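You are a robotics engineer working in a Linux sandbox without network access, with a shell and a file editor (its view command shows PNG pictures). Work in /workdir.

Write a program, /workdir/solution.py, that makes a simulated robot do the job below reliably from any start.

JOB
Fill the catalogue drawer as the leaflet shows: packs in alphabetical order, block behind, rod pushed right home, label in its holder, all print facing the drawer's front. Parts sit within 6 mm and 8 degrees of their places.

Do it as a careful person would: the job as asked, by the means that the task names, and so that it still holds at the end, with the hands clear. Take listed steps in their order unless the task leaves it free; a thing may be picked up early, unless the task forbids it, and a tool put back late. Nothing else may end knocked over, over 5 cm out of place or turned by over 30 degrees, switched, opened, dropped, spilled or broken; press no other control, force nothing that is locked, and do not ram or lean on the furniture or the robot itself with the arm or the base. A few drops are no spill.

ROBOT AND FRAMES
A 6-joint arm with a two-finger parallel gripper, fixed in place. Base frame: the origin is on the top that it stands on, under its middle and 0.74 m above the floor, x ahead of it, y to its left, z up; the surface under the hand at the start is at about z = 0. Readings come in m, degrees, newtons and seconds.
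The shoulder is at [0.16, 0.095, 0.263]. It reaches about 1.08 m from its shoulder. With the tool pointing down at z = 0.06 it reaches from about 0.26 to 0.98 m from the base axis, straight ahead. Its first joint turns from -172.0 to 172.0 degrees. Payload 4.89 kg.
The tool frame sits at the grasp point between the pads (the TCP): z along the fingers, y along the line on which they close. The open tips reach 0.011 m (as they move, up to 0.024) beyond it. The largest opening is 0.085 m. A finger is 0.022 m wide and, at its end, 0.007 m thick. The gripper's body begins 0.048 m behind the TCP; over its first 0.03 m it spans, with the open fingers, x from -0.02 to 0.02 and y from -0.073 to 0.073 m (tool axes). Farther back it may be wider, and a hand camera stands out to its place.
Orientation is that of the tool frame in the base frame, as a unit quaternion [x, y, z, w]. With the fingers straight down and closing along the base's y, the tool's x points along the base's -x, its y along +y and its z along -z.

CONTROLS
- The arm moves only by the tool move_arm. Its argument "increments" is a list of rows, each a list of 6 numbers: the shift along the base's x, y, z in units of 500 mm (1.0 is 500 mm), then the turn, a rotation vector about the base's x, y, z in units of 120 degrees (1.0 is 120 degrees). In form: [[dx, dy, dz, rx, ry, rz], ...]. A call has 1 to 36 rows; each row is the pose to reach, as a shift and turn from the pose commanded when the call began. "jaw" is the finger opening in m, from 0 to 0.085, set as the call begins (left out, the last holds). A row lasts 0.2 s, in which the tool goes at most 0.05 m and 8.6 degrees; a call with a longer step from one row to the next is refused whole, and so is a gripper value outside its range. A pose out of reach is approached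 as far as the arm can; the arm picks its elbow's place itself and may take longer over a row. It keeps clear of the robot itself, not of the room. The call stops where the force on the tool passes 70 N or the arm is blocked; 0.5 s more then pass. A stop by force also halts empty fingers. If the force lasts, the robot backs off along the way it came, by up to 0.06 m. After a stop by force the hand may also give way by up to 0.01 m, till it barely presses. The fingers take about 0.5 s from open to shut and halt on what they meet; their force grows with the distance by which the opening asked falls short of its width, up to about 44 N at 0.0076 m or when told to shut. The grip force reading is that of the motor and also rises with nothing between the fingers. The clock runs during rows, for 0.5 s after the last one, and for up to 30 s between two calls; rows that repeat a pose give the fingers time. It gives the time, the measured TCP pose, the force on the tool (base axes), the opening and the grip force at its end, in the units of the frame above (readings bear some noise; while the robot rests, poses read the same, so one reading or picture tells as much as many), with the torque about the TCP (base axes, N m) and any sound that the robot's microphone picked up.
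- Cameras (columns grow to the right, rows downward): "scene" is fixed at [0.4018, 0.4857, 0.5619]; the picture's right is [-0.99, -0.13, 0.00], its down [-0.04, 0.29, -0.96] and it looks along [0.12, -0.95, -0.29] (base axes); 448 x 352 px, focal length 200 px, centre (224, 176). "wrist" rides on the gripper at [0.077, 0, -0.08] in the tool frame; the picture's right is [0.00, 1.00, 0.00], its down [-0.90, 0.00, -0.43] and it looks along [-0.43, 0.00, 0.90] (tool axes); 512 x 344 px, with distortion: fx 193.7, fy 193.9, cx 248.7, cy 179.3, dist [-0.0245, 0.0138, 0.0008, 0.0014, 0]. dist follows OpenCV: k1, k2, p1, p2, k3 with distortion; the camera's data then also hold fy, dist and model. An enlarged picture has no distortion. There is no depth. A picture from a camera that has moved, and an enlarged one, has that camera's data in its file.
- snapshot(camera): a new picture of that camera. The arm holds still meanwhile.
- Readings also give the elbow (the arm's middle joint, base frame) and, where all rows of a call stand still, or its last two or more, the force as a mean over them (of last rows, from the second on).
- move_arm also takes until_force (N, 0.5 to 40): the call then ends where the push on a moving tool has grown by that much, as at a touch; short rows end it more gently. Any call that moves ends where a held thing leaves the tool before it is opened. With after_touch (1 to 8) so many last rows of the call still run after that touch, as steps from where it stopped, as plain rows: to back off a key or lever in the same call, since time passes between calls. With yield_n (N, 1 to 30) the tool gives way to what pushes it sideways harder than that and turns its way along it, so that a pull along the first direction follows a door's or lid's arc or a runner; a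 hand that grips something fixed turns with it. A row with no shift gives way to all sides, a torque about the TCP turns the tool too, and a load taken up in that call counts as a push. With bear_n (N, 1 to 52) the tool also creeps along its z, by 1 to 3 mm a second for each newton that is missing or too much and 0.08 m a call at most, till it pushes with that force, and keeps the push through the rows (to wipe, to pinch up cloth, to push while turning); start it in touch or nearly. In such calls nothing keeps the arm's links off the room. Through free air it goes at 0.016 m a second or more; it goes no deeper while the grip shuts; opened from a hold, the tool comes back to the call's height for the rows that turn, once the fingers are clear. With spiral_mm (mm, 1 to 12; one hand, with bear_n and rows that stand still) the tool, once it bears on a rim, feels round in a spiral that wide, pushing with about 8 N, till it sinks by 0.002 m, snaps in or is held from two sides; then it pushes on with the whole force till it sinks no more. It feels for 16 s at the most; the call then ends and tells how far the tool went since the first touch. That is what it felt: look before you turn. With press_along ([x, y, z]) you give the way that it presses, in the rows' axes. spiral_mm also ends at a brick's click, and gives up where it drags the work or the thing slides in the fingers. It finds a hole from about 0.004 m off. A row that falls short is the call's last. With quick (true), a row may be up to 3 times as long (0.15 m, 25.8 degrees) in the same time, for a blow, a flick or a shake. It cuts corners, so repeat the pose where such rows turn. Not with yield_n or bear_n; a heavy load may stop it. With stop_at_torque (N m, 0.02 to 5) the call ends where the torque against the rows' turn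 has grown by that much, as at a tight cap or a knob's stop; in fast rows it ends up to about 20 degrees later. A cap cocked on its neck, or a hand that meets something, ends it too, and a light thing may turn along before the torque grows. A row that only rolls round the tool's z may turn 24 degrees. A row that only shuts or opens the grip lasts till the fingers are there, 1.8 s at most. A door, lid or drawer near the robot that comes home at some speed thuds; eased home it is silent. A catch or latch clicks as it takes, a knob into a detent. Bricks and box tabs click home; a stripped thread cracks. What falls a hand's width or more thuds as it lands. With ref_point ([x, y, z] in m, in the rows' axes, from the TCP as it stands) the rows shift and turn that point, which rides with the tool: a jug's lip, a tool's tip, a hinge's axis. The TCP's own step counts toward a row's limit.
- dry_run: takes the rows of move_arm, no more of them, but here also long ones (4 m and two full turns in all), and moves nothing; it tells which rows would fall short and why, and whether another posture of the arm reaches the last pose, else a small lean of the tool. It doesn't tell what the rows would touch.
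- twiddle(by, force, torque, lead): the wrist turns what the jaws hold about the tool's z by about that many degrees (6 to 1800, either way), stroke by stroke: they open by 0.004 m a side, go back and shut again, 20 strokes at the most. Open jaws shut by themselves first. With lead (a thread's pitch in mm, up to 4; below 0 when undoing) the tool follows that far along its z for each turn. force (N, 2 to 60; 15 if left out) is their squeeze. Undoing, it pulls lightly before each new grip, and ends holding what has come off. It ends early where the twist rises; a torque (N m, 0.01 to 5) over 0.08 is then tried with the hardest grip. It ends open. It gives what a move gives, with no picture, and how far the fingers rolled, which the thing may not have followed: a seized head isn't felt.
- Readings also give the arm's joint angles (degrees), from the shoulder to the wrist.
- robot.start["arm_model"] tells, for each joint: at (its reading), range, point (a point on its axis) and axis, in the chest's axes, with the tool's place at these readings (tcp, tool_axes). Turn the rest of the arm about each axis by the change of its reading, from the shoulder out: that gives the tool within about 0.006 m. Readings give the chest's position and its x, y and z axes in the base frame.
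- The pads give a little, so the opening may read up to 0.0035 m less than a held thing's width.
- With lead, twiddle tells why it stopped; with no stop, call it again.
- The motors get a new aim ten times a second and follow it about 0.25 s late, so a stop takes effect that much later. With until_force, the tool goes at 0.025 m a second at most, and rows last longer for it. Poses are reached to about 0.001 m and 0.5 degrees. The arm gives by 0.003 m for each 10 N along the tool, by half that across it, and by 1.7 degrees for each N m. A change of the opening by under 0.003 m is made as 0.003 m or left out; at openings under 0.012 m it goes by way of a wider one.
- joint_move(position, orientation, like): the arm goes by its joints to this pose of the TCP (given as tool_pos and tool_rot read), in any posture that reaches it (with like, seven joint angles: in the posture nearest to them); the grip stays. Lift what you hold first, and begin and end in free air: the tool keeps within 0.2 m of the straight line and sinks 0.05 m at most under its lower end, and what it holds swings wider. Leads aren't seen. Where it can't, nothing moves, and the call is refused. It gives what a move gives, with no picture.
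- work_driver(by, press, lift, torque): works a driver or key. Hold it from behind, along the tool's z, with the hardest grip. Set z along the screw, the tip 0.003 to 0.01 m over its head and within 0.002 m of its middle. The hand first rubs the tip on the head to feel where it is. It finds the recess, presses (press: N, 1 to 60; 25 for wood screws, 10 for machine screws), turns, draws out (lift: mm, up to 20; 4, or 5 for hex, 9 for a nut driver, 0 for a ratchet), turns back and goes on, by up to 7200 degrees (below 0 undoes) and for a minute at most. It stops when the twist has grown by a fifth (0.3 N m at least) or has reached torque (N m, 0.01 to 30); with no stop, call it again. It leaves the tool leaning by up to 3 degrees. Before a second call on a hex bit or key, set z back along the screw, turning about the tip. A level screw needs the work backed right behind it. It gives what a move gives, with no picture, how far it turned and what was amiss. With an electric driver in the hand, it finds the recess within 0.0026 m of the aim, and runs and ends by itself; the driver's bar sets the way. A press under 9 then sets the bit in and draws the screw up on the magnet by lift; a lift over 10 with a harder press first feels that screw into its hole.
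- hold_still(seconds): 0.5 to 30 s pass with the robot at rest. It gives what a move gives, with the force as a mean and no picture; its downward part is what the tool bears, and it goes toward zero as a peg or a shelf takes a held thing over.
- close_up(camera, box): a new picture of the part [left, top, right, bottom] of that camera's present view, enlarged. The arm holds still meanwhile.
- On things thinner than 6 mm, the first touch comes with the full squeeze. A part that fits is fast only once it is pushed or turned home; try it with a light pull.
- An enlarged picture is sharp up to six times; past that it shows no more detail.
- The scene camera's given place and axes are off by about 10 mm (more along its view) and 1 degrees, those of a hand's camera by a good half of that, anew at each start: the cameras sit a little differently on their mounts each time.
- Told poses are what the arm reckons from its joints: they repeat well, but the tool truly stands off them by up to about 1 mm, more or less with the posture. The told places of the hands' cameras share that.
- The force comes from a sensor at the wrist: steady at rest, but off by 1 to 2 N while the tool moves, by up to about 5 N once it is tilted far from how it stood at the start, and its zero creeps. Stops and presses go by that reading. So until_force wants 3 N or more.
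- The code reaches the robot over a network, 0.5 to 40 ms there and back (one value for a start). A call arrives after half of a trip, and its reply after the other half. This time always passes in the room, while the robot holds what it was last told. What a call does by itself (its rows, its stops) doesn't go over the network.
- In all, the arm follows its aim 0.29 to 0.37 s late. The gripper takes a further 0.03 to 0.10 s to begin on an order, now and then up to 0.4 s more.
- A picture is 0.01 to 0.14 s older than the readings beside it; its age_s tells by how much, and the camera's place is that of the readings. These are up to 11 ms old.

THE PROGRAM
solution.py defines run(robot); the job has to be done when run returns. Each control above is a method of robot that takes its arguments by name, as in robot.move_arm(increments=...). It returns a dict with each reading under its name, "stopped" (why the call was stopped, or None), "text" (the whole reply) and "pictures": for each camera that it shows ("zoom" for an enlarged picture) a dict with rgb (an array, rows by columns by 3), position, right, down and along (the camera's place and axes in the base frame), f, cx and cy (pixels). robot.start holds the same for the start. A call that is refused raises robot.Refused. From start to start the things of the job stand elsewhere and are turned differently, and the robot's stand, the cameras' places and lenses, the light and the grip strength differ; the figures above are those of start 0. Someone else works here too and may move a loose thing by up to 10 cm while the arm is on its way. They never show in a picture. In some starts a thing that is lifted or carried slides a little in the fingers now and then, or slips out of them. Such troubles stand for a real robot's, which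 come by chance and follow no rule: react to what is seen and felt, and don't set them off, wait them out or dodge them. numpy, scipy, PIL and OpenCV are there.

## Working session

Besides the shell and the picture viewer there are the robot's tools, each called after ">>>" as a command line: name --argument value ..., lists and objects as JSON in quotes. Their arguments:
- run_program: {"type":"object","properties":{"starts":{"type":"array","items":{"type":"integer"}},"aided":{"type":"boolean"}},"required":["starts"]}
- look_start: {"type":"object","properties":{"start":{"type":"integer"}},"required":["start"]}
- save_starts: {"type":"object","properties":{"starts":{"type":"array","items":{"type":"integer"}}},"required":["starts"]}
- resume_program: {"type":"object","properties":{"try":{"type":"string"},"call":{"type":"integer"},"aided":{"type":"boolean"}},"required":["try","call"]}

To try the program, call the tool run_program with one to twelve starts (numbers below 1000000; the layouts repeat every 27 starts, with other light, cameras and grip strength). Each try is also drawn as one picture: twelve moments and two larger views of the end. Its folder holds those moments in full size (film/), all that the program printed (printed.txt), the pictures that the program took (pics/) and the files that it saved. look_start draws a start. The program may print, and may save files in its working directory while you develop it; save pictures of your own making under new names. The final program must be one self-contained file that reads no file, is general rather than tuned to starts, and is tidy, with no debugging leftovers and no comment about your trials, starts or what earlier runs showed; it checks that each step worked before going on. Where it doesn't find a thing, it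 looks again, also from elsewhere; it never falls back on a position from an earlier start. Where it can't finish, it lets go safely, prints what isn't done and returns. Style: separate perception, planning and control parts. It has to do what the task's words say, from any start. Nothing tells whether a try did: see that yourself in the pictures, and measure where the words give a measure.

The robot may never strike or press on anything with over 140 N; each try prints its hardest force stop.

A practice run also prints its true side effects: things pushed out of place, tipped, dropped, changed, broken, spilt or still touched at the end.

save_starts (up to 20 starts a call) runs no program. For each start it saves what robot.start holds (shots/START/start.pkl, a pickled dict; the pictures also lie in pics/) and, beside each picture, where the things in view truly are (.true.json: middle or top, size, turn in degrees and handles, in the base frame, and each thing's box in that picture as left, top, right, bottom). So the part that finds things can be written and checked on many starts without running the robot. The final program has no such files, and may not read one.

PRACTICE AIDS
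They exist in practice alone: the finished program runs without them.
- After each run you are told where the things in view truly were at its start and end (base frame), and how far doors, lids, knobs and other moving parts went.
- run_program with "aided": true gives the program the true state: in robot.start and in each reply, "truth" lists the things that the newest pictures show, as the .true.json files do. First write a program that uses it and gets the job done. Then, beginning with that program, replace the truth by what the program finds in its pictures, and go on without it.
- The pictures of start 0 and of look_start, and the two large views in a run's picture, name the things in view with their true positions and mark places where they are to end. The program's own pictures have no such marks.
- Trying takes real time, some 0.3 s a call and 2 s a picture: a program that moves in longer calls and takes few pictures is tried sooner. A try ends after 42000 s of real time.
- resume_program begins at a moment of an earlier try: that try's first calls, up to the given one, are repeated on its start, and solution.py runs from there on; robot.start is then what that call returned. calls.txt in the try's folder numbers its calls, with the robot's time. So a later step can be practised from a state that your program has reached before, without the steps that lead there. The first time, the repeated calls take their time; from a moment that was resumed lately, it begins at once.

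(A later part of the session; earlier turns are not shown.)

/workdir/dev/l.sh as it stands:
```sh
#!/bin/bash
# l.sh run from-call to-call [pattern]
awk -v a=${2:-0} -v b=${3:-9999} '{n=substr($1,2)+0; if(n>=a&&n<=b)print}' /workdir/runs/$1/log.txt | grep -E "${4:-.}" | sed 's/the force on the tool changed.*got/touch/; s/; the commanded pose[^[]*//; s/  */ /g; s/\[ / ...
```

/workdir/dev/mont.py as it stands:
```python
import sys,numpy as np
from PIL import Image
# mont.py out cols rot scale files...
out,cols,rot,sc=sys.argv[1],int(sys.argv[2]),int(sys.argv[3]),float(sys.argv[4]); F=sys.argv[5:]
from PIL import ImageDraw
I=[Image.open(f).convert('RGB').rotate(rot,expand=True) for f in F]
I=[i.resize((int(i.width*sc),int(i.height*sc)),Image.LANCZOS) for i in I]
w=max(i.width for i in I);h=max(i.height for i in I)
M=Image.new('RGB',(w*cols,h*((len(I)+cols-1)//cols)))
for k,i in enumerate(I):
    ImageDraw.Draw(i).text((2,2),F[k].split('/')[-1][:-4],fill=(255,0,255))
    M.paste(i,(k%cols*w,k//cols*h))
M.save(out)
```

```bash
cd /workdir && dev/l.sh 045_start120 30 48 'rod' | cut -c1-130; dev/l.sh 045_start120 156 215 | cut -c1-170; echo; dev/l.sh 045_start116 28 50 | cut -c1-130;  dev/l.sh 045_start116 160 210 | cut -c1-130
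```

```text
[31 87] accept rod [0.39] [197.5 -132.36 5.31] 53.8 T[199. -130. 5.] y-36.0 t2
[37 98] accept3 rod [0.56] [198.58 -130.37 2.79] 53.6 [-0.05 -0. 1. ] T[199. -130. 5.] y-36.0 t2
[158 384] gripped drawer 0.018 [-1.2 -0.6 0.4] [-0.24 -0.11 -0.2 0.33 0.15 0.01]
[162 392] accept drawer [0.63] [445.66 38.58 48.29] -145.2 T[445. 38. 48.] y-145.0 t0
[162 392] SETBACK the rod cannot be reached
[165 399] accept rod [0.51] [198.61 -129.83 5.31] 53.8 T[199. -130. 5.] y-36.0 t2
[171 409] accept3 rod [0.54] [198.49 -129.74 5.08] 54.0 T[199. -130. 5.] y-36.0 t2
[173 414] accept rod [0.47] [198.84 -129.4 5.31] 53.9 T[199. -130. 5.] y-36.0 t2
[177 426] gripped rod 0.0049 [1.1 -1. -2. ] [-0.08 -0.19 -0.4 -0.09 -0.14 -0.06]
[178 430] SETDOWN rod [0.29 -0.16 0.01] [-0.03 0. 1. ]
[181 432] hand rod 0.14 [-2.42 -0.01 1.86 -0.49 -1.06 -0.32] gap 0.0049 [316.42 -87.33 128.56] nom [317.27 -85.12 126.62] T[321. -76. 95.] y-21.0 t40
[182 438] STOP row 20: touch [0.3, -2.7, -0.9] [0.3211, -0.0762, 0.0964] 0.0049
[184 441] STOP row 5: the force on the tool passed its limit at 80 N (the readings are from after the stop)[1.1, -1.4, -1.7] [0.3182, -0.0865, 0.0802] 0.0209
[184 441] SETBACK row 5: the force on the tool passed its limit at 80 N (the readings are from after the stop)
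[188 449] REJECT rod [0.21] [292.36 -149.39 5.31] 67.8 T[309. -107. 5.] y-21.0 t2
[188 449] SETBACK the rod is not where it was
[190 450] REJECT rod [0.23] [293.54 -146.57 5.31] 67.9 T[309. -107. 5.] y-21.0 t2
[192 455] accept rod rest [0.48] [162.64 -92.07 11.51] 45.2 T[163. -92. 12.] y-135.0 t0
[196 461] REJECT rod [0.25 0.1 0.07] [138.43 -140.58 5.31] 44.7 T[309. -107. 5.] y-21.0 t2
[198 463] REJECT rod [0.21 0.12 0.09] [149.26 -129.82 20. ] 45.8 T[309. -107. 5.] y-21.0 t2
[200 468] accept rod [0.4 0.4] [308.24 -107.48 5.3 ] 68.5 T[309. -107. 5.] y-21.0 t2
[206 479] accept3 rod [0.58] [308.33 -107.55 5.2 ] 68.7 T[309. -107. 5.] y-21.0 t2
[208 483] accept rod [0.37] [309.2 -107.06 5.29] 68.7 T[309. -107. 5.] y-21.0 t2
[211 493] gripped rod 0.0049 [-0.4 -1.2 0.8] [-0.11 0.16 0.01 0.11 -0.01 -0.26]
[212 497] SETDOWN rod [0.34 -0.14 0.01] [-0.03 0. 1. ]
[215 498] hand rod 0.29 [-0.42 0.04 0.33 -0.01 0.32 0.02] gap 0.0049 [325.61 -169.32 126.07] nom [325.79 -168.96 125.72] T[326. -169. 126.] y-22.0 t2

[29 78] accept rod rest [0.53 0.53 0.16] [206.8 -180.3 11.47] 150.2 T[207. -180. 12.] y150.0 t0
[31 84] REJECT rod [0.17 0.16] [204.72 -177.7 20. ] -29.9 T[208. -181. 20.] y-120.0 t0
[33 86] REJECT rod [0.26 0.17] [204.29 -177.96 20. ] -29.8 T[208. -181. 20.] y-120.0 t0
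[35 88] accept rod [0.42 0.33] [218.01 -185.51 20. ] 150.5 T[208. -181. 20.] y-120.0 t0
[41 96] REJECT3 rod [0.25] [209.24 -179.54 17.29] 150.6 [0.07 0. 1. ] T[208. -181. 20.] y-120.0 t0
[41 96] askew at [210. -200. 120.]
[41 96] REJECT3 rod [0.23] [199.61 -180.36 51.78] -32.5 [0.37 -0.07 0.93] T[208. -181. 20.] y-120.0 t0
[43 117] REJECT rod [0.17 0.08 0.07] [797.26 -165.69 5.31] 169.9 T[208. -181. 20.] y-120.0 t0
[45 125] REJECT rod [] [-149.54 -572.86 5.31] 99.0 T[208. -181. 20.] y-120.0 t0
[47 129] REJECT rod [0.1 0.1] [101.18 -174.62 20. ] 176.2 T[208. -181. 20.] y-120.0 t0
[49 134] accept label stand [0.61 0.59 0.59] [141.44 -287.09 6.35] 166.8 T[142. -287. 7.] y166.0 t0
[160 377] REJECT rod [0.32 0.18] [203.88 -178.94 20. ] -29.5 T[208. -181. 20.] y-120.0 t0
[162 379] REJECT rod [0.32 0.17] [203.93 -178.94 20. ] -29.5 T[208. -181. 20.] y-120.0 t0
[164 382] REJECT rod [] [517.05 -339.96 20. ] -60.1 T[208. -181. 20.] y-120.0 t0
[166 386] REJECT rod [] [746.38 -590.22 5.31] -86.4 T[208. -181. 20.] y-120.0 t0
[168 390] REJECT rod [] [634.12 -341.96 20. ] -155.4 T[208. -181. 20.] y-120.0 t0
[170 394] REJECT rod [] [723.12 -593.21 20. ] 80.2 T[208. -181. 20.] y-120.0 t0
[176 406] askew at [530. -250. 120.]
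[176 406] REJECT3 rod [0.08] [547.75 -226.15 71.84] -163.6 [0.8 0.03 0.6 ] T[208. -181. 20.] y-120.0 t0
[182 428] askew at [510. -230. 120.]
[182 428] REJECT3 rod [0.15 0.15 0.14] [537.97 -222.82 90.05] -167.1 [0.49 -0. 0.87] T[208. -181. 20.] y-120.0 t0
[196 460] REJECT rod [0.32 0.18] [206.02 -179.71 20. ] -29.5 T[208. -181. 20.] y-120.0 t0
[198 462] accept rod [0.35 0.3 ] [204.5 -178.67 20. ] -29.5 T[208. -181. 20.] y-120.0 t0
[200 467] accept rod [0.24] [209.27 -180.26 19.99] -29.8 T[208. -181. 20.] y-120.0 t0
[203 477] gripped rod 0.0048 [0.4 0.1 -0.7] [-0.28 0.04 0. -0.14 0.07 0.03]
[204 480] STOP row 14: the held thing left the tool[-0.2, 0.3, -1.1] [0.1903, -0.17, 0.1512] 0.0
[204 480] SETBACK the rod slipped out of the fingers
[207 484] accept rod rest [0.45] [207.38 -179.89 11.46] 150.3 T[207. -180. 12.] y150.0 t0
[209 486] accept label stand [0.57] [140.72 -288.75 6.35] 163.3 T[141. -289. 7.] y163.0 t0
```

```bash
cd /workdir && dev/l.sh 045_start108 148 400 'rod|SETBACK|settled|touch [-0-9]|pull' | cut -c1-120 | awk 'NR<22 || (NR>36 && NR<46) || NR>66'
```

```text
[149 359] gripped rod 0.0048 [-0.2 0. 0.1] [-0.02 -0.22 -0.13 -0.21 -0.12 -0.23]
[156 373] hand rod 0.42 [-4.38 0.39 -1.41 0.01 -1.07 -0.39] gap 0.0048 [329.39 -328.79 17.13] nom [333.75 -329.31 18.54]
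[161 387] settled [0.25 0.95 -0.49 -0.01 0.01 -0.2 ]
[162 389] touch 2.4113358157807214 [0.23 2.21 -0.8 ]
[164 393] settled [-1.16 -0.49 -0.01 0.21 1.67 0.85]
[165 395] touch 0.3000752475626062 [0.85 1.63 0.7 ]
[167 398] settled [-0.7 0.1 -0.13 -0.1 -1.54 -0.64]
[168 400] touch -2.6412726575205103 [-0. -0. 0.4]
[171 406] settled [-0.39 0.02 0.21 -0.03 3.21 1.3 ]
[172 407] touch -4.2286458161096965 [0.93 -0.87 -0.8 ]
[178 420] settled [0.18 0.51 -0.59 0.28 -3.32 -1.61]
[179 421] touch -4.222967292271132 [-0.61 0.28 0.4 ]
[181 425] settled [-0.28 3.03 0.89 -0.01 -0.12 -0.11]
[182 427] touch 0.22172843555043342 [0.98 0.83 -0.1 ]
[184 430] settled [-0.7 -3.15 -1.21 -0.12 0.05 0.16]
[185 432] touch -0.9166088128140792 [-1.49 -0.24 0.3 ]
[191 445] settled [-0.1 3.23 0.96 0.08 1.62 0.49]
[192 447] touch -3.746388678831189 [0.49 0.41 0.2 ]
[198 459] settled [-0.58 3.01 0.89 0.12 -1.71 -0.92]
[199 461] touch -3.9243841469787237 [0.01 -0.4 0.3 ]
[201 464] settled [-0.54 -2.77 -1.39 -0.14 1.37 0.56]
[250 562] settled [-0.35 -0.57 -0.64 -0.25 1.41 0.94]
[251 564] touch 0.4110024018890712 [0.75 1.72 0.6 ]
[254 570] settled [-0.68 -0.15 -0.54 0.13 -1.76 -0.67]
[255 572] touch -3.8549002697777084 [0.13 -0.9 -0. ]
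[261 584] settled [-0.56 -0.63 -0.25 -0.03 2.96 1.38]
[262 586] touch -3.6397806146442613 [0.31 -0.49 -0. ]
[268 598] settled [-0.13 -0.02 0.12 -0.19 -3.04 -1.3 ]
[269 600] touch -4.393479705415995 [0.51 -0.29 0.9 ]
[275 612] settled [-0.34 2.41 1.1 0.1 0.05 0.18]
[341 742] settled [0.26 0.31 0.44 -0.08 0.12 -0.13]
[342 745] touch 0.667642815917649 [0.23 -0.99 -0.4 ]
[348 757] settled [0.01 -0.3 0.46 0.12 1.69 0.79]
[349 760] touch 6.3658834564213205 [0.87 -2.27 -1.4 ]
[351 764] pull [-1.12 3.77 -2.5 ]
[356 774] STEP thread_rod cpu 69
[361 782] measure rod 0.54 [-0.04 -0.31 -0. -0. 0. 0.49] R[0.5 -52.4 13. ] y0.0 t3
[365 796] gripped rod 0.0156 [-0.3 -0.5 -0.5] [0.02 -0.5 -0.33 -0.21 -0.03 -0.23]
[381 826] measure rod 0.53 [-0.33 -0.2 -0.02 0. -0. -0.42] R[-0.2 55.7 17. ] y0.0 t2
[381 826] STEP push_rod cpu 70
[391 858] measure rod 0.49 [0.11 0.97 0. 0. -0. 0.23] R[-0. 78.7 17. ] y0.0 t2
```

```bash
cd /workdir && python dev/mont.py /tmp/m.jpg 3 0 0.5 runs/045_start116/v031_rod_no.jpg runs/045_start116/v200_rod.jpg runs/045_start116/v041_rod_no1.jpg runs/045_start108/v156_hand.jpg runs/045_start108/v156_hand2.jpg runs/045_start120/v173_rod.jpg runs/045_start120/v181_hand.jpg runs/045_start120/v181_hand2.jpg runs/045_start120/v200_rod.jpg
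```

```text
(no output)
```

View /tmp/m.jpg

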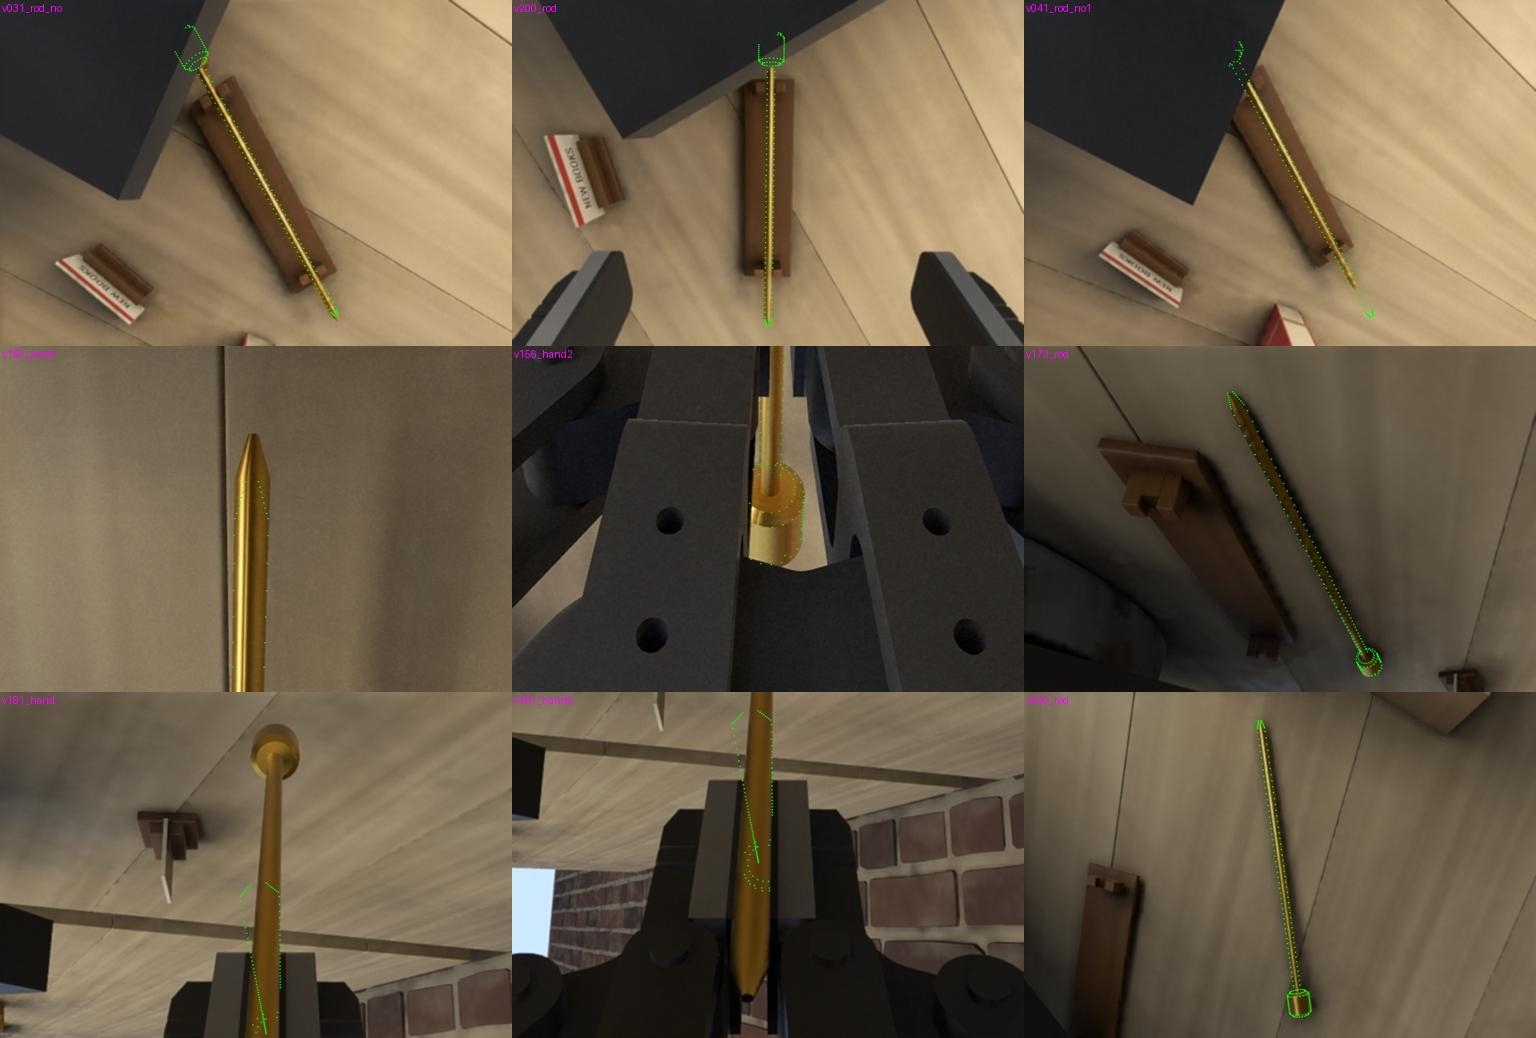

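```bash
cd /workdir && wc -l src/*.py && cat src/a_head.py src/b_shapes.py
```

```text
   122 src/a_head.py
   349 src/b_shapes.py
   461 src/c_vision.py
   526 src/d_plan.py
   361 src/e_control.py
   423 src/f_job.py
  2242 total
"""Fill a catalogue drawer: five card packs, the follower block, the rod, the label.

Parts of this file: geometry, shapes, perception, planning, control, the job.
Lengths are in metres and angles in degrees; a pose is a 4 x 4 matrix.
"""
import contextlib
import copy
import functools
import itertools

import cv2
import numpy as np
from scipy.spatial import ConvexHull
from scipy.spatial.transform import Rotation

MM = 0.001
UP = np.array([0.0, 0.0, 1.0])


class Setback(Exception):
    """A step did not work; it may be tried again once the things in doubt have been found anew."""

    def __init__(self, reason, *in_doubt):
        super().__init__(reason)
        self.in_doubt = in_doubt


# ============================================================================
# Geometry
# ============================================================================

def frame(rotation=None, position=(0.0, 0.0, 0.0)):
    pose = np.eye(4)
    if rotation is not None:
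        pose[:3, :3] = rotation
    pose[:3, 3] = position
    return pose


def shift(x=0.0, y=0.0, z=0.0):
    return frame(position=(x, y, z))


def turn(axis, degrees):
    i, j = {"x": (1, 2), "y": (2, 0), "z": (0, 1)}[axis]
    c, s = np.cos(np.radians(degrees)), np.sin(np.radians(degrees))
    pose = np.eye(4)
    pose[i, i], pose[i, j], pose[j, i], pose[j, j] = c, -s, s, c
    return pose


def inverse(pose):
    return np.linalg.inv(pose)


def apply(pose, points):
    return np.asarray(points) @ pose[:3, :3].T + pose[:3, 3]


def from_twist(twist):
    """Pose of a shift (m) and a rotation vector (radians)."""
    return frame(cv2.Rodrigues(np.array(twist[3:], float))[0], twist[:3])


def to_twist(pose):
    return np.r_[pose[:3, 3], Rotation.from_matrix(pose[:3, :3]).as_rotvec()]


def adjoint(pose):
    """Carries a small twist from the pose's own frame to its parent's."""
    rotation = pose[:3, :3]
    lever = np.cross(np.eye(3), pose[:3, 3]) @ rotation
    return np.block([[rotation, lever], [np.zeros((3, 3)), rotation]])


def apart(first, second):
    """Distance and angle between two poses."""
    chord = np.linalg.norm(first[:3, :3] - second[:3, :3]) / np.sqrt(8)
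    return np.linalg.norm(first[:3, 3] - second[:3, 3]), 2 * np.degrees(np.arcsin(min(chord, 1.0)))


def blend(first, second, share):
    twist = to_twist(inverse(first) @ second)
    return first @ from_twist(twist * share)


def bearing(vector):
    return np.degrees(np.arctan2(vector[1], vector[0]))


def wrap(degrees):
    return (degrees + 180.0) % 360.0 - 180.0


def unit(vector):
    return np.asarray(vector) / (np.linalg.norm(vector, axis=-1, keepdims=True) + 1e-12)


def about(pivot, move):
    """The move, carried out in the pivot's frame."""
    return pivot @ move @ inverse(pivot)


def upright(pose):
    """The pose set level on the table."""
    return shift(*pose[:2, 3]) @ turn("z", bearing(pose[:3, 0]))


DOWN = turn("y", 180)


class Boxes:
    """Solid boxes, given as pairs of a pose and the (low, high) corners of boxes in it."""

    def __init__(self, solids):
        self.backs = np.array([inverse(pose @ frame(position=box.mean(0))) for pose, boxes in solids for box in boxes])
        self.halves = np.vstack([(boxes[:, 1] - boxes[:, 0]) / 2 for _, boxes in solids])

    def distances(self, points):
        """From each point to the nearest box; below zero inside it."""
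        beyond = np.abs(self.backs[:, :3, :3] @ points.T + self.backs[:, :3, 3:]) - self.halves[..., None]
        return (np.sqrt((beyond.clip(0) ** 2).sum(1)) + beyond.max(1).clip(None, 0)).min(0)


# ============================================================================
# Shapes. Drawn in millimetres: x is the long side, print faces -y, z is up.
# ============================================================================

class Shape:
    """Solid boxes, outline points and coloured surface spots of a rigid thing."""

    def __init__(self, spacing):
        self.spacing = spacing
        self.solids = np.zeros((0, 2, 3))
        self.points, self.tangents = np.zeros((0, 3)), np.zeros((0, 3))
        self.radii, self.glossy = np.zeros(0), np.zeros(0, bool)
        self.spots, self.materials, self.is_sheet = np.zeros((0, 3)), [], False

    def line(self, start, end, radii=(0, 0), glossy=False, spacing=None):
        start, end = np.array(start, float), np.array(end, float)
        count = max(1, round(np.linalg.norm(end - start) / (spacing or self.spacing)))
        share = (np.arange(count) + 0.5) / count
        self.points = np.vstack([self.points, (start + np.outer(share, end - start)) * MM])
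        self.tangents = np.vstack([self.tangents, np.tile(unit(end - start), (count, 1))])
        self.radii = np.r_[self.radii, (radii[0] + share * (radii[1] - radii[0])) * MM]
        self.glossy = np.r_[self.glossy, np.full(count, glossy)]

    def path(self, *corners, **style):
        for start, end in zip(corners, corners[1:]):
            self.line(start, end, **style)

    def solid(self, xs, ys, zs):
        self.solids = np.vstack([self.solids, [np.sort(np.array([xs, ys, zs], float)).T * MM]])
        return self

    def box(self, xs, ys, zs, **style):
        self.solid(xs, ys, zs)
        for i, j in itertools.product((0, 1), repeat=2):
            self.line((xs[0], ys[i], zs[j]), (xs[1], ys[i], zs[j]), **style)
            self.line((xs[i], ys[0], zs[j]), (xs[i], ys[1], zs[j]), **style)
            self.line((xs[i], ys[j], zs[0]), (xs[i], ys[j], zs[1]), **style)

    def ring(self, y, z, radius, count=10):
        angles = np.linspace(0, 2 * np.pi, count + 1)
        radius /= np.cos(np.pi / count)
        self.path(*[(radius * np.cos(a), y, z + radius * np.sin(a)) for a in angles], spacing=4 * radius)

    def barrel(self, start, end, first, last, spacing=None):
        """Both flanks of a round brass piece with these radii at its ends."""
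        for side in (-1, 1):
            self.line(start, end, (side * first, side * last), True, spacing)

    def paint(self, material, xs, ys, zs):
        spots = np.array(list(itertools.product(xs, ys, zs))) * MM
        self.spots = np.vstack([self.spots, spots])
        self.materials += [material] * len(spots)

    @property
    def corners(self):
        return np.array(list(itertools.product(*zip(self.solids[:, 0].min(0), self.solids[:, 1].max(0)))))

    @property
    def middle(self):
        return self.corners.mean(0)

    @property
    def radius(self):
        return np.linalg.norm(self.corners[0] - self.middle)


PACK_COLOURS = ("red", "yellow", "green", "blue", "purple")  # A-D, E-H, I-M, N-R, S-Z
PACK_THICKNESS, PACK_HEIGHT, BLOCK_HEIGHT = 24 * MM, 76 * MM, 96 * MM
FLOOR, INNER_FRONT, INNER_BACK, FRONT_HEIGHT = 6 * MM, 18 * MM, 169.3 * MM, 96 * MM
HOLE_HEIGHT, HOLDER_SEAT, HOLDER_MIDDLE = 17 * MM, 65 * MM, -1.85 * MM
ROD_HALF, KNOB_LENGTH, LABEL_WIDTH, LABEL_HEIGHT = 97 * MM, 18 * MM, 58 * MM, 32 * MM


def tab_place(rank):
    """The tab on the front cover steps to the right with the pack's rank in the alphabet."""
    return (25 * rank - 50) * MM


def pack_shape(rank):
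    shape, colour, tab = Shape(4), PACK_COLOURS[rank], tab_place(rank) / MM
    shape.box((-62.5, 62.5), (-12, 12), (0, 76))
    shape.solid((tab - 12.4, tab + 12.4), (-12, -9.8), (75, 92))
    for y in (-12, -9.8):
        shape.path((tab - 12.4, y, 76), (tab - 12.4, y, 92), (tab + 12.4, y, 92), (tab + 12.4, y, 76))
    for side in (-1, 1):
        y = side * 10.5
        shape.path((-62.5, y, 0), (-62.5, y, 76), (62.5, y, 76), (62.5, y, 0))
        shape.ring(side * 12, 11, 4, 8)
    for z in (27, 31):
        shape.path((-62.6, -12, z), (62.6, -12, z), (62.6, 12, z), (-62.6, 12, z), (-62.6, -12, z), spacing=8)
    shape.path((-27.7, -12, 38.7), (27.7, -12, 38.7), (27.7, -12, 68.8), (-27.7, -12, 68.8), (-27.7, -12, 38.7))
    shape.paint("cards", range(-56, 57, 14), (-4, 4), [76])
    shape.paint("cards", (-62.5, 62.5), [0], (15, 45, 65))
    shape.paint(colour, (-55, -40, 40, 55), (-12, 12), (15, 42, 55, 68))
    shape.paint(colour, (-24, 24), [12], (43, 50, 57, 64))
    shape.paint("paper", (-24, 24), [-12], (43, 50, 57, 64))
    shape.paint(colour, (tab - 6, tab + 6), [-9.8], (81, 87))
    return shape


def block_shape():
    shape = Shape(4)
    shape.box((-62.5, 62.5), (-12, 12), (0, 52))
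    shape.box((-15.8, 15.8), (-8.6, 8.6), (52, 95.6), glossy=True)
    shape.paint("walnut", (-55, -42, -28, 28, 42, 55), (-5, 5), [52])
    shape.paint("walnut", range(-54, 55, 27), (-12, 12), (20, 42))
    shape.paint("brass", (-9, 0, 9), [0], [96])
    shape.paint("brass", (-8, 8), (-9, 9), (62, 74, 86))
    shape.paint("brass", (-16, 16), [0], (62, 74, 86))
    return shape


def drawer_shape():
    """The origin is at the foot of the front's outer face."""
    shape = Shape(6)
    shape.box((-76, 76), (0, 18), (0, 96), spacing=4)
    shape.box((-65, 65), (169.3, 177.3), (0, 58))
    shape.solid((-66, 66), (17, 170), (0, 5.5))
    shape.path((-65, 18, 5.5), (65, 18, 5.5), (65, 169.3, 5.5), (-65, 169.3, 5.5), (-65, 18, 5.5), spacing=12)
    shape.box((-30, 30), (-5.4, 0), (61, 65))
    for side in (-1, 1):
        shape.box((side * 65, side * 72), (18, 177.3), (0, 58))
        shape.box((side * 30, side * 34), (-5.4, 0), (65, 95), spacing=4)
        shape.box((side * 25, side * 30), (-5.4, -3.7), (65, 94))
    shape.solid((-8, 8), (-22, -12), (40, 56))
    shape.ring(-19, 48, 10, 12)
    shape.ring(-0.2, 17, 7, 12)
    shape.ring(-0.2, 17, 3.15, 8)
    shape.paint("front", range(-66, 67, 12), [9], [96])
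    shape.paint("front", (-64, -48, 48, 64), [0], (25, 50, 75))
    shape.paint("front", (-50, -20, 20, 50), [18], (65, 85))
    shape.paint("oak", (-68.5, 68.5), range(30, 170, 25), [58])
    shape.paint("oak", range(-50, 51, 25), [173.3], [58])
    shape.paint("oak", (-35, 0, 35), (55, 95, 135), [6])
    shape.paint("brass", (-3, 3), [-17], [57.5])
    return shape


def rod_shape():
    """The point is at +x, the knob at -x."""
    shape = Shape(2.5)
    for wide, high in ((5.5, 5.5), (7.3, 3), (3, 7.3)):
        shape.solid((-95, -81), (-wide, wide), (-high, high))
    shape.solid((-97, -79), (-4, 4), (-4, 4))
    shape.solid((-79, 96.5), (-0.4, 0.4), (-0.4, 0.4))
    shape.barrel((-95, 0, 0), (-81, 0, 0), 8, 8, 1.2)
    shape.barrel((-76, 0, 0), (92, 0, 0), 2.36, 2.36, 3.5)
    shape.barrel((92, 0, 0), (97, 0, 0), 2.36, 0.75, 0.6)
    for x, radius in ((-97, 6), (-95, 8), (-81, 8), (-79, 6)):
        shape.path(*[(x, radius * np.cos(a), radius * np.sin(a)) for a in np.linspace(0, 2 * np.pi, 21)], glossy=True)
    shape.paint("brass", range(-70, 93, 9), [0], [0.5])
    shape.paint("brass", (-93, -88, -83), (-4.5, 0, 4.5), [6])
    return shape


def rest_shape():
    shape = Shape(4)
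    shape.box((-70, 70), (-17, 17), (0, 6))
    for end in (-1, 1):
        shape.solid((end * 60, end * 67), (-9, 9), (6, 17.4))
        for side in (-1, 1):
            shape.box((end * 60, end * 67), (side * 3.2, side * 9), (6, 23))
    shape.paint("brown", range(-54, 55, 18), (-11, 11), [6])
    return shape


def label_shape():
    shape = Shape(2)
    shape.is_sheet = True
    shape.box((-29, 29), (-1, 1), (0, 32))
    shape.line((-29, -1, 26), (29, -1, 26))
    shape.paint("cards", range(-26, 27, 13), [0], [32])
    shape.paint("paper", (-26, 26), (-1, 1), (10, 15, 20))
    shape.paint("paper", range(-24, 25, 12), (-1, 1), (3.5, 23))
    shape.paint("paper", range(-24, 25, 8), [1], [29])
    shape.paint("red", range(-24, 25, 8), [-1], [29])
    return shape


def stand_shape():
    shape = Shape(3)
    shape.box((-24, 24), (-16, 16), (0, 5.5))
    for side in (-1, 1):
        shape.box((-24, 24), (side * 1.3, side * 9), (5.5, 12.7))
    shape.paint("brown", (-18, -6, 6, 18), (-12, 12), [5.5])
    shape.paint("brown", (-18, -6, 6, 18), (-6, 6), [12.7])
    return shape


def leaflet_shape():
    """The sheet lies in z = 0; the solid also stands for the easel under it."""
    shape = Shape(12).solid((-210, 210), (0, 305), (-190, 0))
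    shape.path((-210, 0, 0), (210, 0, 0), (210, 305, 0), (-210, 305, 0), (-210, 0, 0))
    shape.paint("paper", range(-200, 201, 50), (8, 85, 160, 240, 290), [0])
    return shape


def tip_reach(gap):
    """How far the fingertips stand beyond the TCP at this opening."""
    return np.sqrt(0.0571 ** 2 - (gap / 2 - 0.0058) ** 2) - 0.0328


def hand_shape(gap):
    """The gripper in the tool frame, with the edges of its pads."""
    shape, half, tip = Shape(1.5), gap / 2 / MM + 0.2, tip_reach(gap) / MM
    for side in (-1, 1):
        shape.solid((-11, 11), (side * half, side * (half + 6.7)), (tip - 37.5, tip))
        shape.solid((-8, 8), (side * (half + 6), side * (half + 15)), (tip - 45, tip - 5))
        shape.solid((-20, 20), (side * (half + 2), side * (half + 36)), (-75, tip - 38))
        shape.solid((-20, 20), (side * min(half + 2, half / 2 + 4), side * 74), (-90, tip - 55))
        shape.line((-11, side * half, tip - 36), (-11, side * half, tip - 4))
        shape.line((-8, side * half, tip - 0.2), (8, side * half, tip - 0.2), spacing=0.8)
        shape.line((11, side * (half + 1.55), tip - 30), (11, side * (half + 1.55), tip - 4))
        shape.line((11, side * (half + 6.7), tip - 30), (11, side * (half + 6.7), tip - 4))
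    return shape.solid((-20, 20), (-30, 30), (-90, -57))


FLAT = (shift(z=12 * MM) @ turn("x", 90), shift(z=12 * MM) @ turn("x", -90))
ON_END = (shift(z=62.5 * MM) @ turn("y", 90), shift(z=62.5 * MM) @ turn("y", -90))
FACE_UP, FACE_DOWN = shift(z=MM) @ turn("x", -90), shift(z=MM) @ turn("x", 90)
ALL_SLANTS = tuple(turn("x", lean) @ turn("z", spin) for lean in range(0, 181, 18) for spin in
                   np.linspace(0, 360, max(1, 4 * round(5 * np.sin(np.radians(lean)))), endpoint=False))


def half_turns(height):
    return tuple(about(shift(z=height / 2), turn(axis, 180)) for axis in "xyz")


class Thing:
    """A named thing, and where it was last seen.

    stances and fallen are the ways in which it rests on the table, slants those in which it may
    lie against something; lookalikes are the turns that leave most of its outline as it is.
    """

    def __init__(self, name, shape, marks, stances=(np.eye(4),), fallen=(), slants=(), lookalikes=(), enough=0.4):
        self.name, self.shape, self.marks, self.stances, self.fallen = name, shape, marks, stances, fallen
        self.slants, self.lookalikes, self.enough = slants, lookalikes, enough
        self.pose = self.holder = self.lost_at = None

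    @property
    def middle(self):
        return apply(self.pose, self.shape.middle)

    @property
    def is_in_holder(self):
        if self.holder is None or self.holder.pose is None:
            return False
        distance, angle = apart(self.pose, self.holder.pose @ self.stances[0])
        return distance < 8 * MM and abs(angle - 90) > 85

    def lose(self):
        """Forgets the pose, all but the place on the table."""
        if self.pose is not None:
            self.lost_at, self.pose = self.middle * (1, 1, 0), None


class World:
    """Everything on the table that the job is about."""

    def __init__(self):
        self.drawer = Thing("drawer", drawer_shape(), ("front", "oak"), enough=0.3)
        self.packs = [Thing(f"{colour} pack", pack_shape(rank), (colour, colour, "cards"), fallen=FLAT + ON_END,
                            slants=ALL_SLANTS, lookalikes=half_turns(PACK_HEIGHT))
                      for rank, colour in enumerate(PACK_COLOURS)]
        self.block = Thing("block", block_shape(), ("walnut", "brass"), fallen=(FLAT[0], ON_END[0]), slants=ALL_SLANTS)
        self.rod = Thing("rod", rod_shape(), ("brass",), (shift(z=20 * MM), shift(z=5.3 * MM) @ turn("y", 1.85)),
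                         slants=[turn("y", pitch) for pitch in range(-48, 49, 6)], enough=0.33)
        self.rest = Thing("rod rest", rest_shape(), ("brown",))
        self.label = Thing("label", label_shape(), ("paper",), (shift(z=6 * MM), FACE_UP), (FACE_DOWN,), ALL_SLANTS)
        self.stand = Thing("label stand", stand_shape(), ("brown",))
        self.leaflet = Thing("leaflet", leaflet_shape(), ("paper", "paper", "walnut"), (turn("x", 60),))
        self.plinth = Thing("robot stand", Shape(10).solid((-140, 140), (-210, 140), (78, 100)), ())
        self.plinth.shape.solid((-5, 125), (-65, 65), (100, 330))
        self.plinth.pose = np.eye(4)
        self.things = [self.drawer, self.leaflet, *self.packs, self.block, self.rest, self.rod,
                       self.stand, self.label, self.plinth]
        self.rod.holder, self.label.holder = self.rest, self.stand
        self.filed, self.table = [], None

    @property
    def rod_depth(self):
        """How far the rod's point is past the face of the drawer's front."""
        return apply(inverse(self.drawer.pose) @ self.rod.pose, (ROD_HALF, 0, 0))[1]

    def put(self, thing, pose):
        """Notes a new pose; the drawer takes its contents along."""
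        if thing is self.drawer:
            for part in self.filed:
                part.pose = pose @ inverse(thing.pose) @ part.pose
        thing.pose = pose

    def with_(self, thing):
        """The thing and those that it lies in or holds."""
        for group in ([self.drawer, *self.filed], [self.rod, self.rest], [self.label, self.stand]):
            if thing in group:
                return group
        return [thing]

    def loose_near(self, place):
        return [thing for thing in self.things[2:-1] if thing.pose is not None and thing not in self.filed
                and np.linalg.norm(thing.middle - place) < thing.shape.radius + 0.11]

    def solids(self, *but):
        return [(thing.pose, thing.shape.solids) for thing in self.things
                if thing.pose is not None and thing not in but]

    def figure(self, thing):
        """The thing's shape and the solids that may hide it; the drawer's contents count as its own."""
        contents, shape = self.filed if thing is self.drawer else [], copy.copy(thing.shape)
        for part in contents:
            boxes = np.sort(apply(inverse(thing.pose) @ part.pose, part.shape.solids), axis=1)
            shape.solids = np.vstack([shape.solids, boxes])
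        return shape, self.solids(thing, *contents)

    def bounds(self):
        """The pole on the robot's stand, and the wall behind the leaflet."""
        bounds = [(np.eye(4), np.array([[[-0.115, -0.195, 0], [-0.065, -0.145, 1.5]]]))]
        if self.leaflet.pose is not None:
            bounds.append((upright(self.leaflet.pose), np.array([[[-2, 0.19, 0], [2, 0.6, 2]]])))
        return bounds

    def in_work_area(self, places, margin=0.2):
        """Within the arm's reach, round the things of the job, and neither on nor behind the leaflet."""
        inside = np.linalg.norm(places[..., :2], axis=-1) < 1.2
        if self.drawer.pose is not None:
            inside &= np.linalg.norm(places - self.drawer.middle, axis=-1) < 0.75
        if self.leaflet.pose is not None:
            local = apply(inverse(upright(self.leaflet.pose)), places)
            inside &= local[..., 1] < np.where(np.abs(local[..., 0]) < 0.22, -0.012, 0.15)
        if self.table is not None:
            inside &= (places[..., :2] @ self.table[:, :2].T + self.table[:, 2]).max(-1) < margin
        return inside

    def mark_table(self):
        """The table is known to reach at least as far as things stand on it."""
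        self.table = ConvexHull([thing.middle[:2] for thing in self.things if thing.pose is not None]).equations

    def is_plausible(self, thing, pose):
        """The leaflet faces the drawer; all else lies in the work area, on something and not inside it."""
        if thing is self.leaflet:
            return apply(inverse(upright(pose)), self.drawer.middle)[1] < 0
        points = apply(pose, thing.shape.points)
        gaps = Boxes(self.figure(thing)[1]).distances(points)
        borne = points[:, 2].min() < 4.5 * MM or gaps.min() < 8 * MM or thing.holder and thing.holder.pose is None
        return (borne and np.mean(gaps < -0.5 * MM) < 0.2 and points[:, 2].min() > -6 * MM
                and self.in_work_area(apply(pose, thing.shape.middle)))
```

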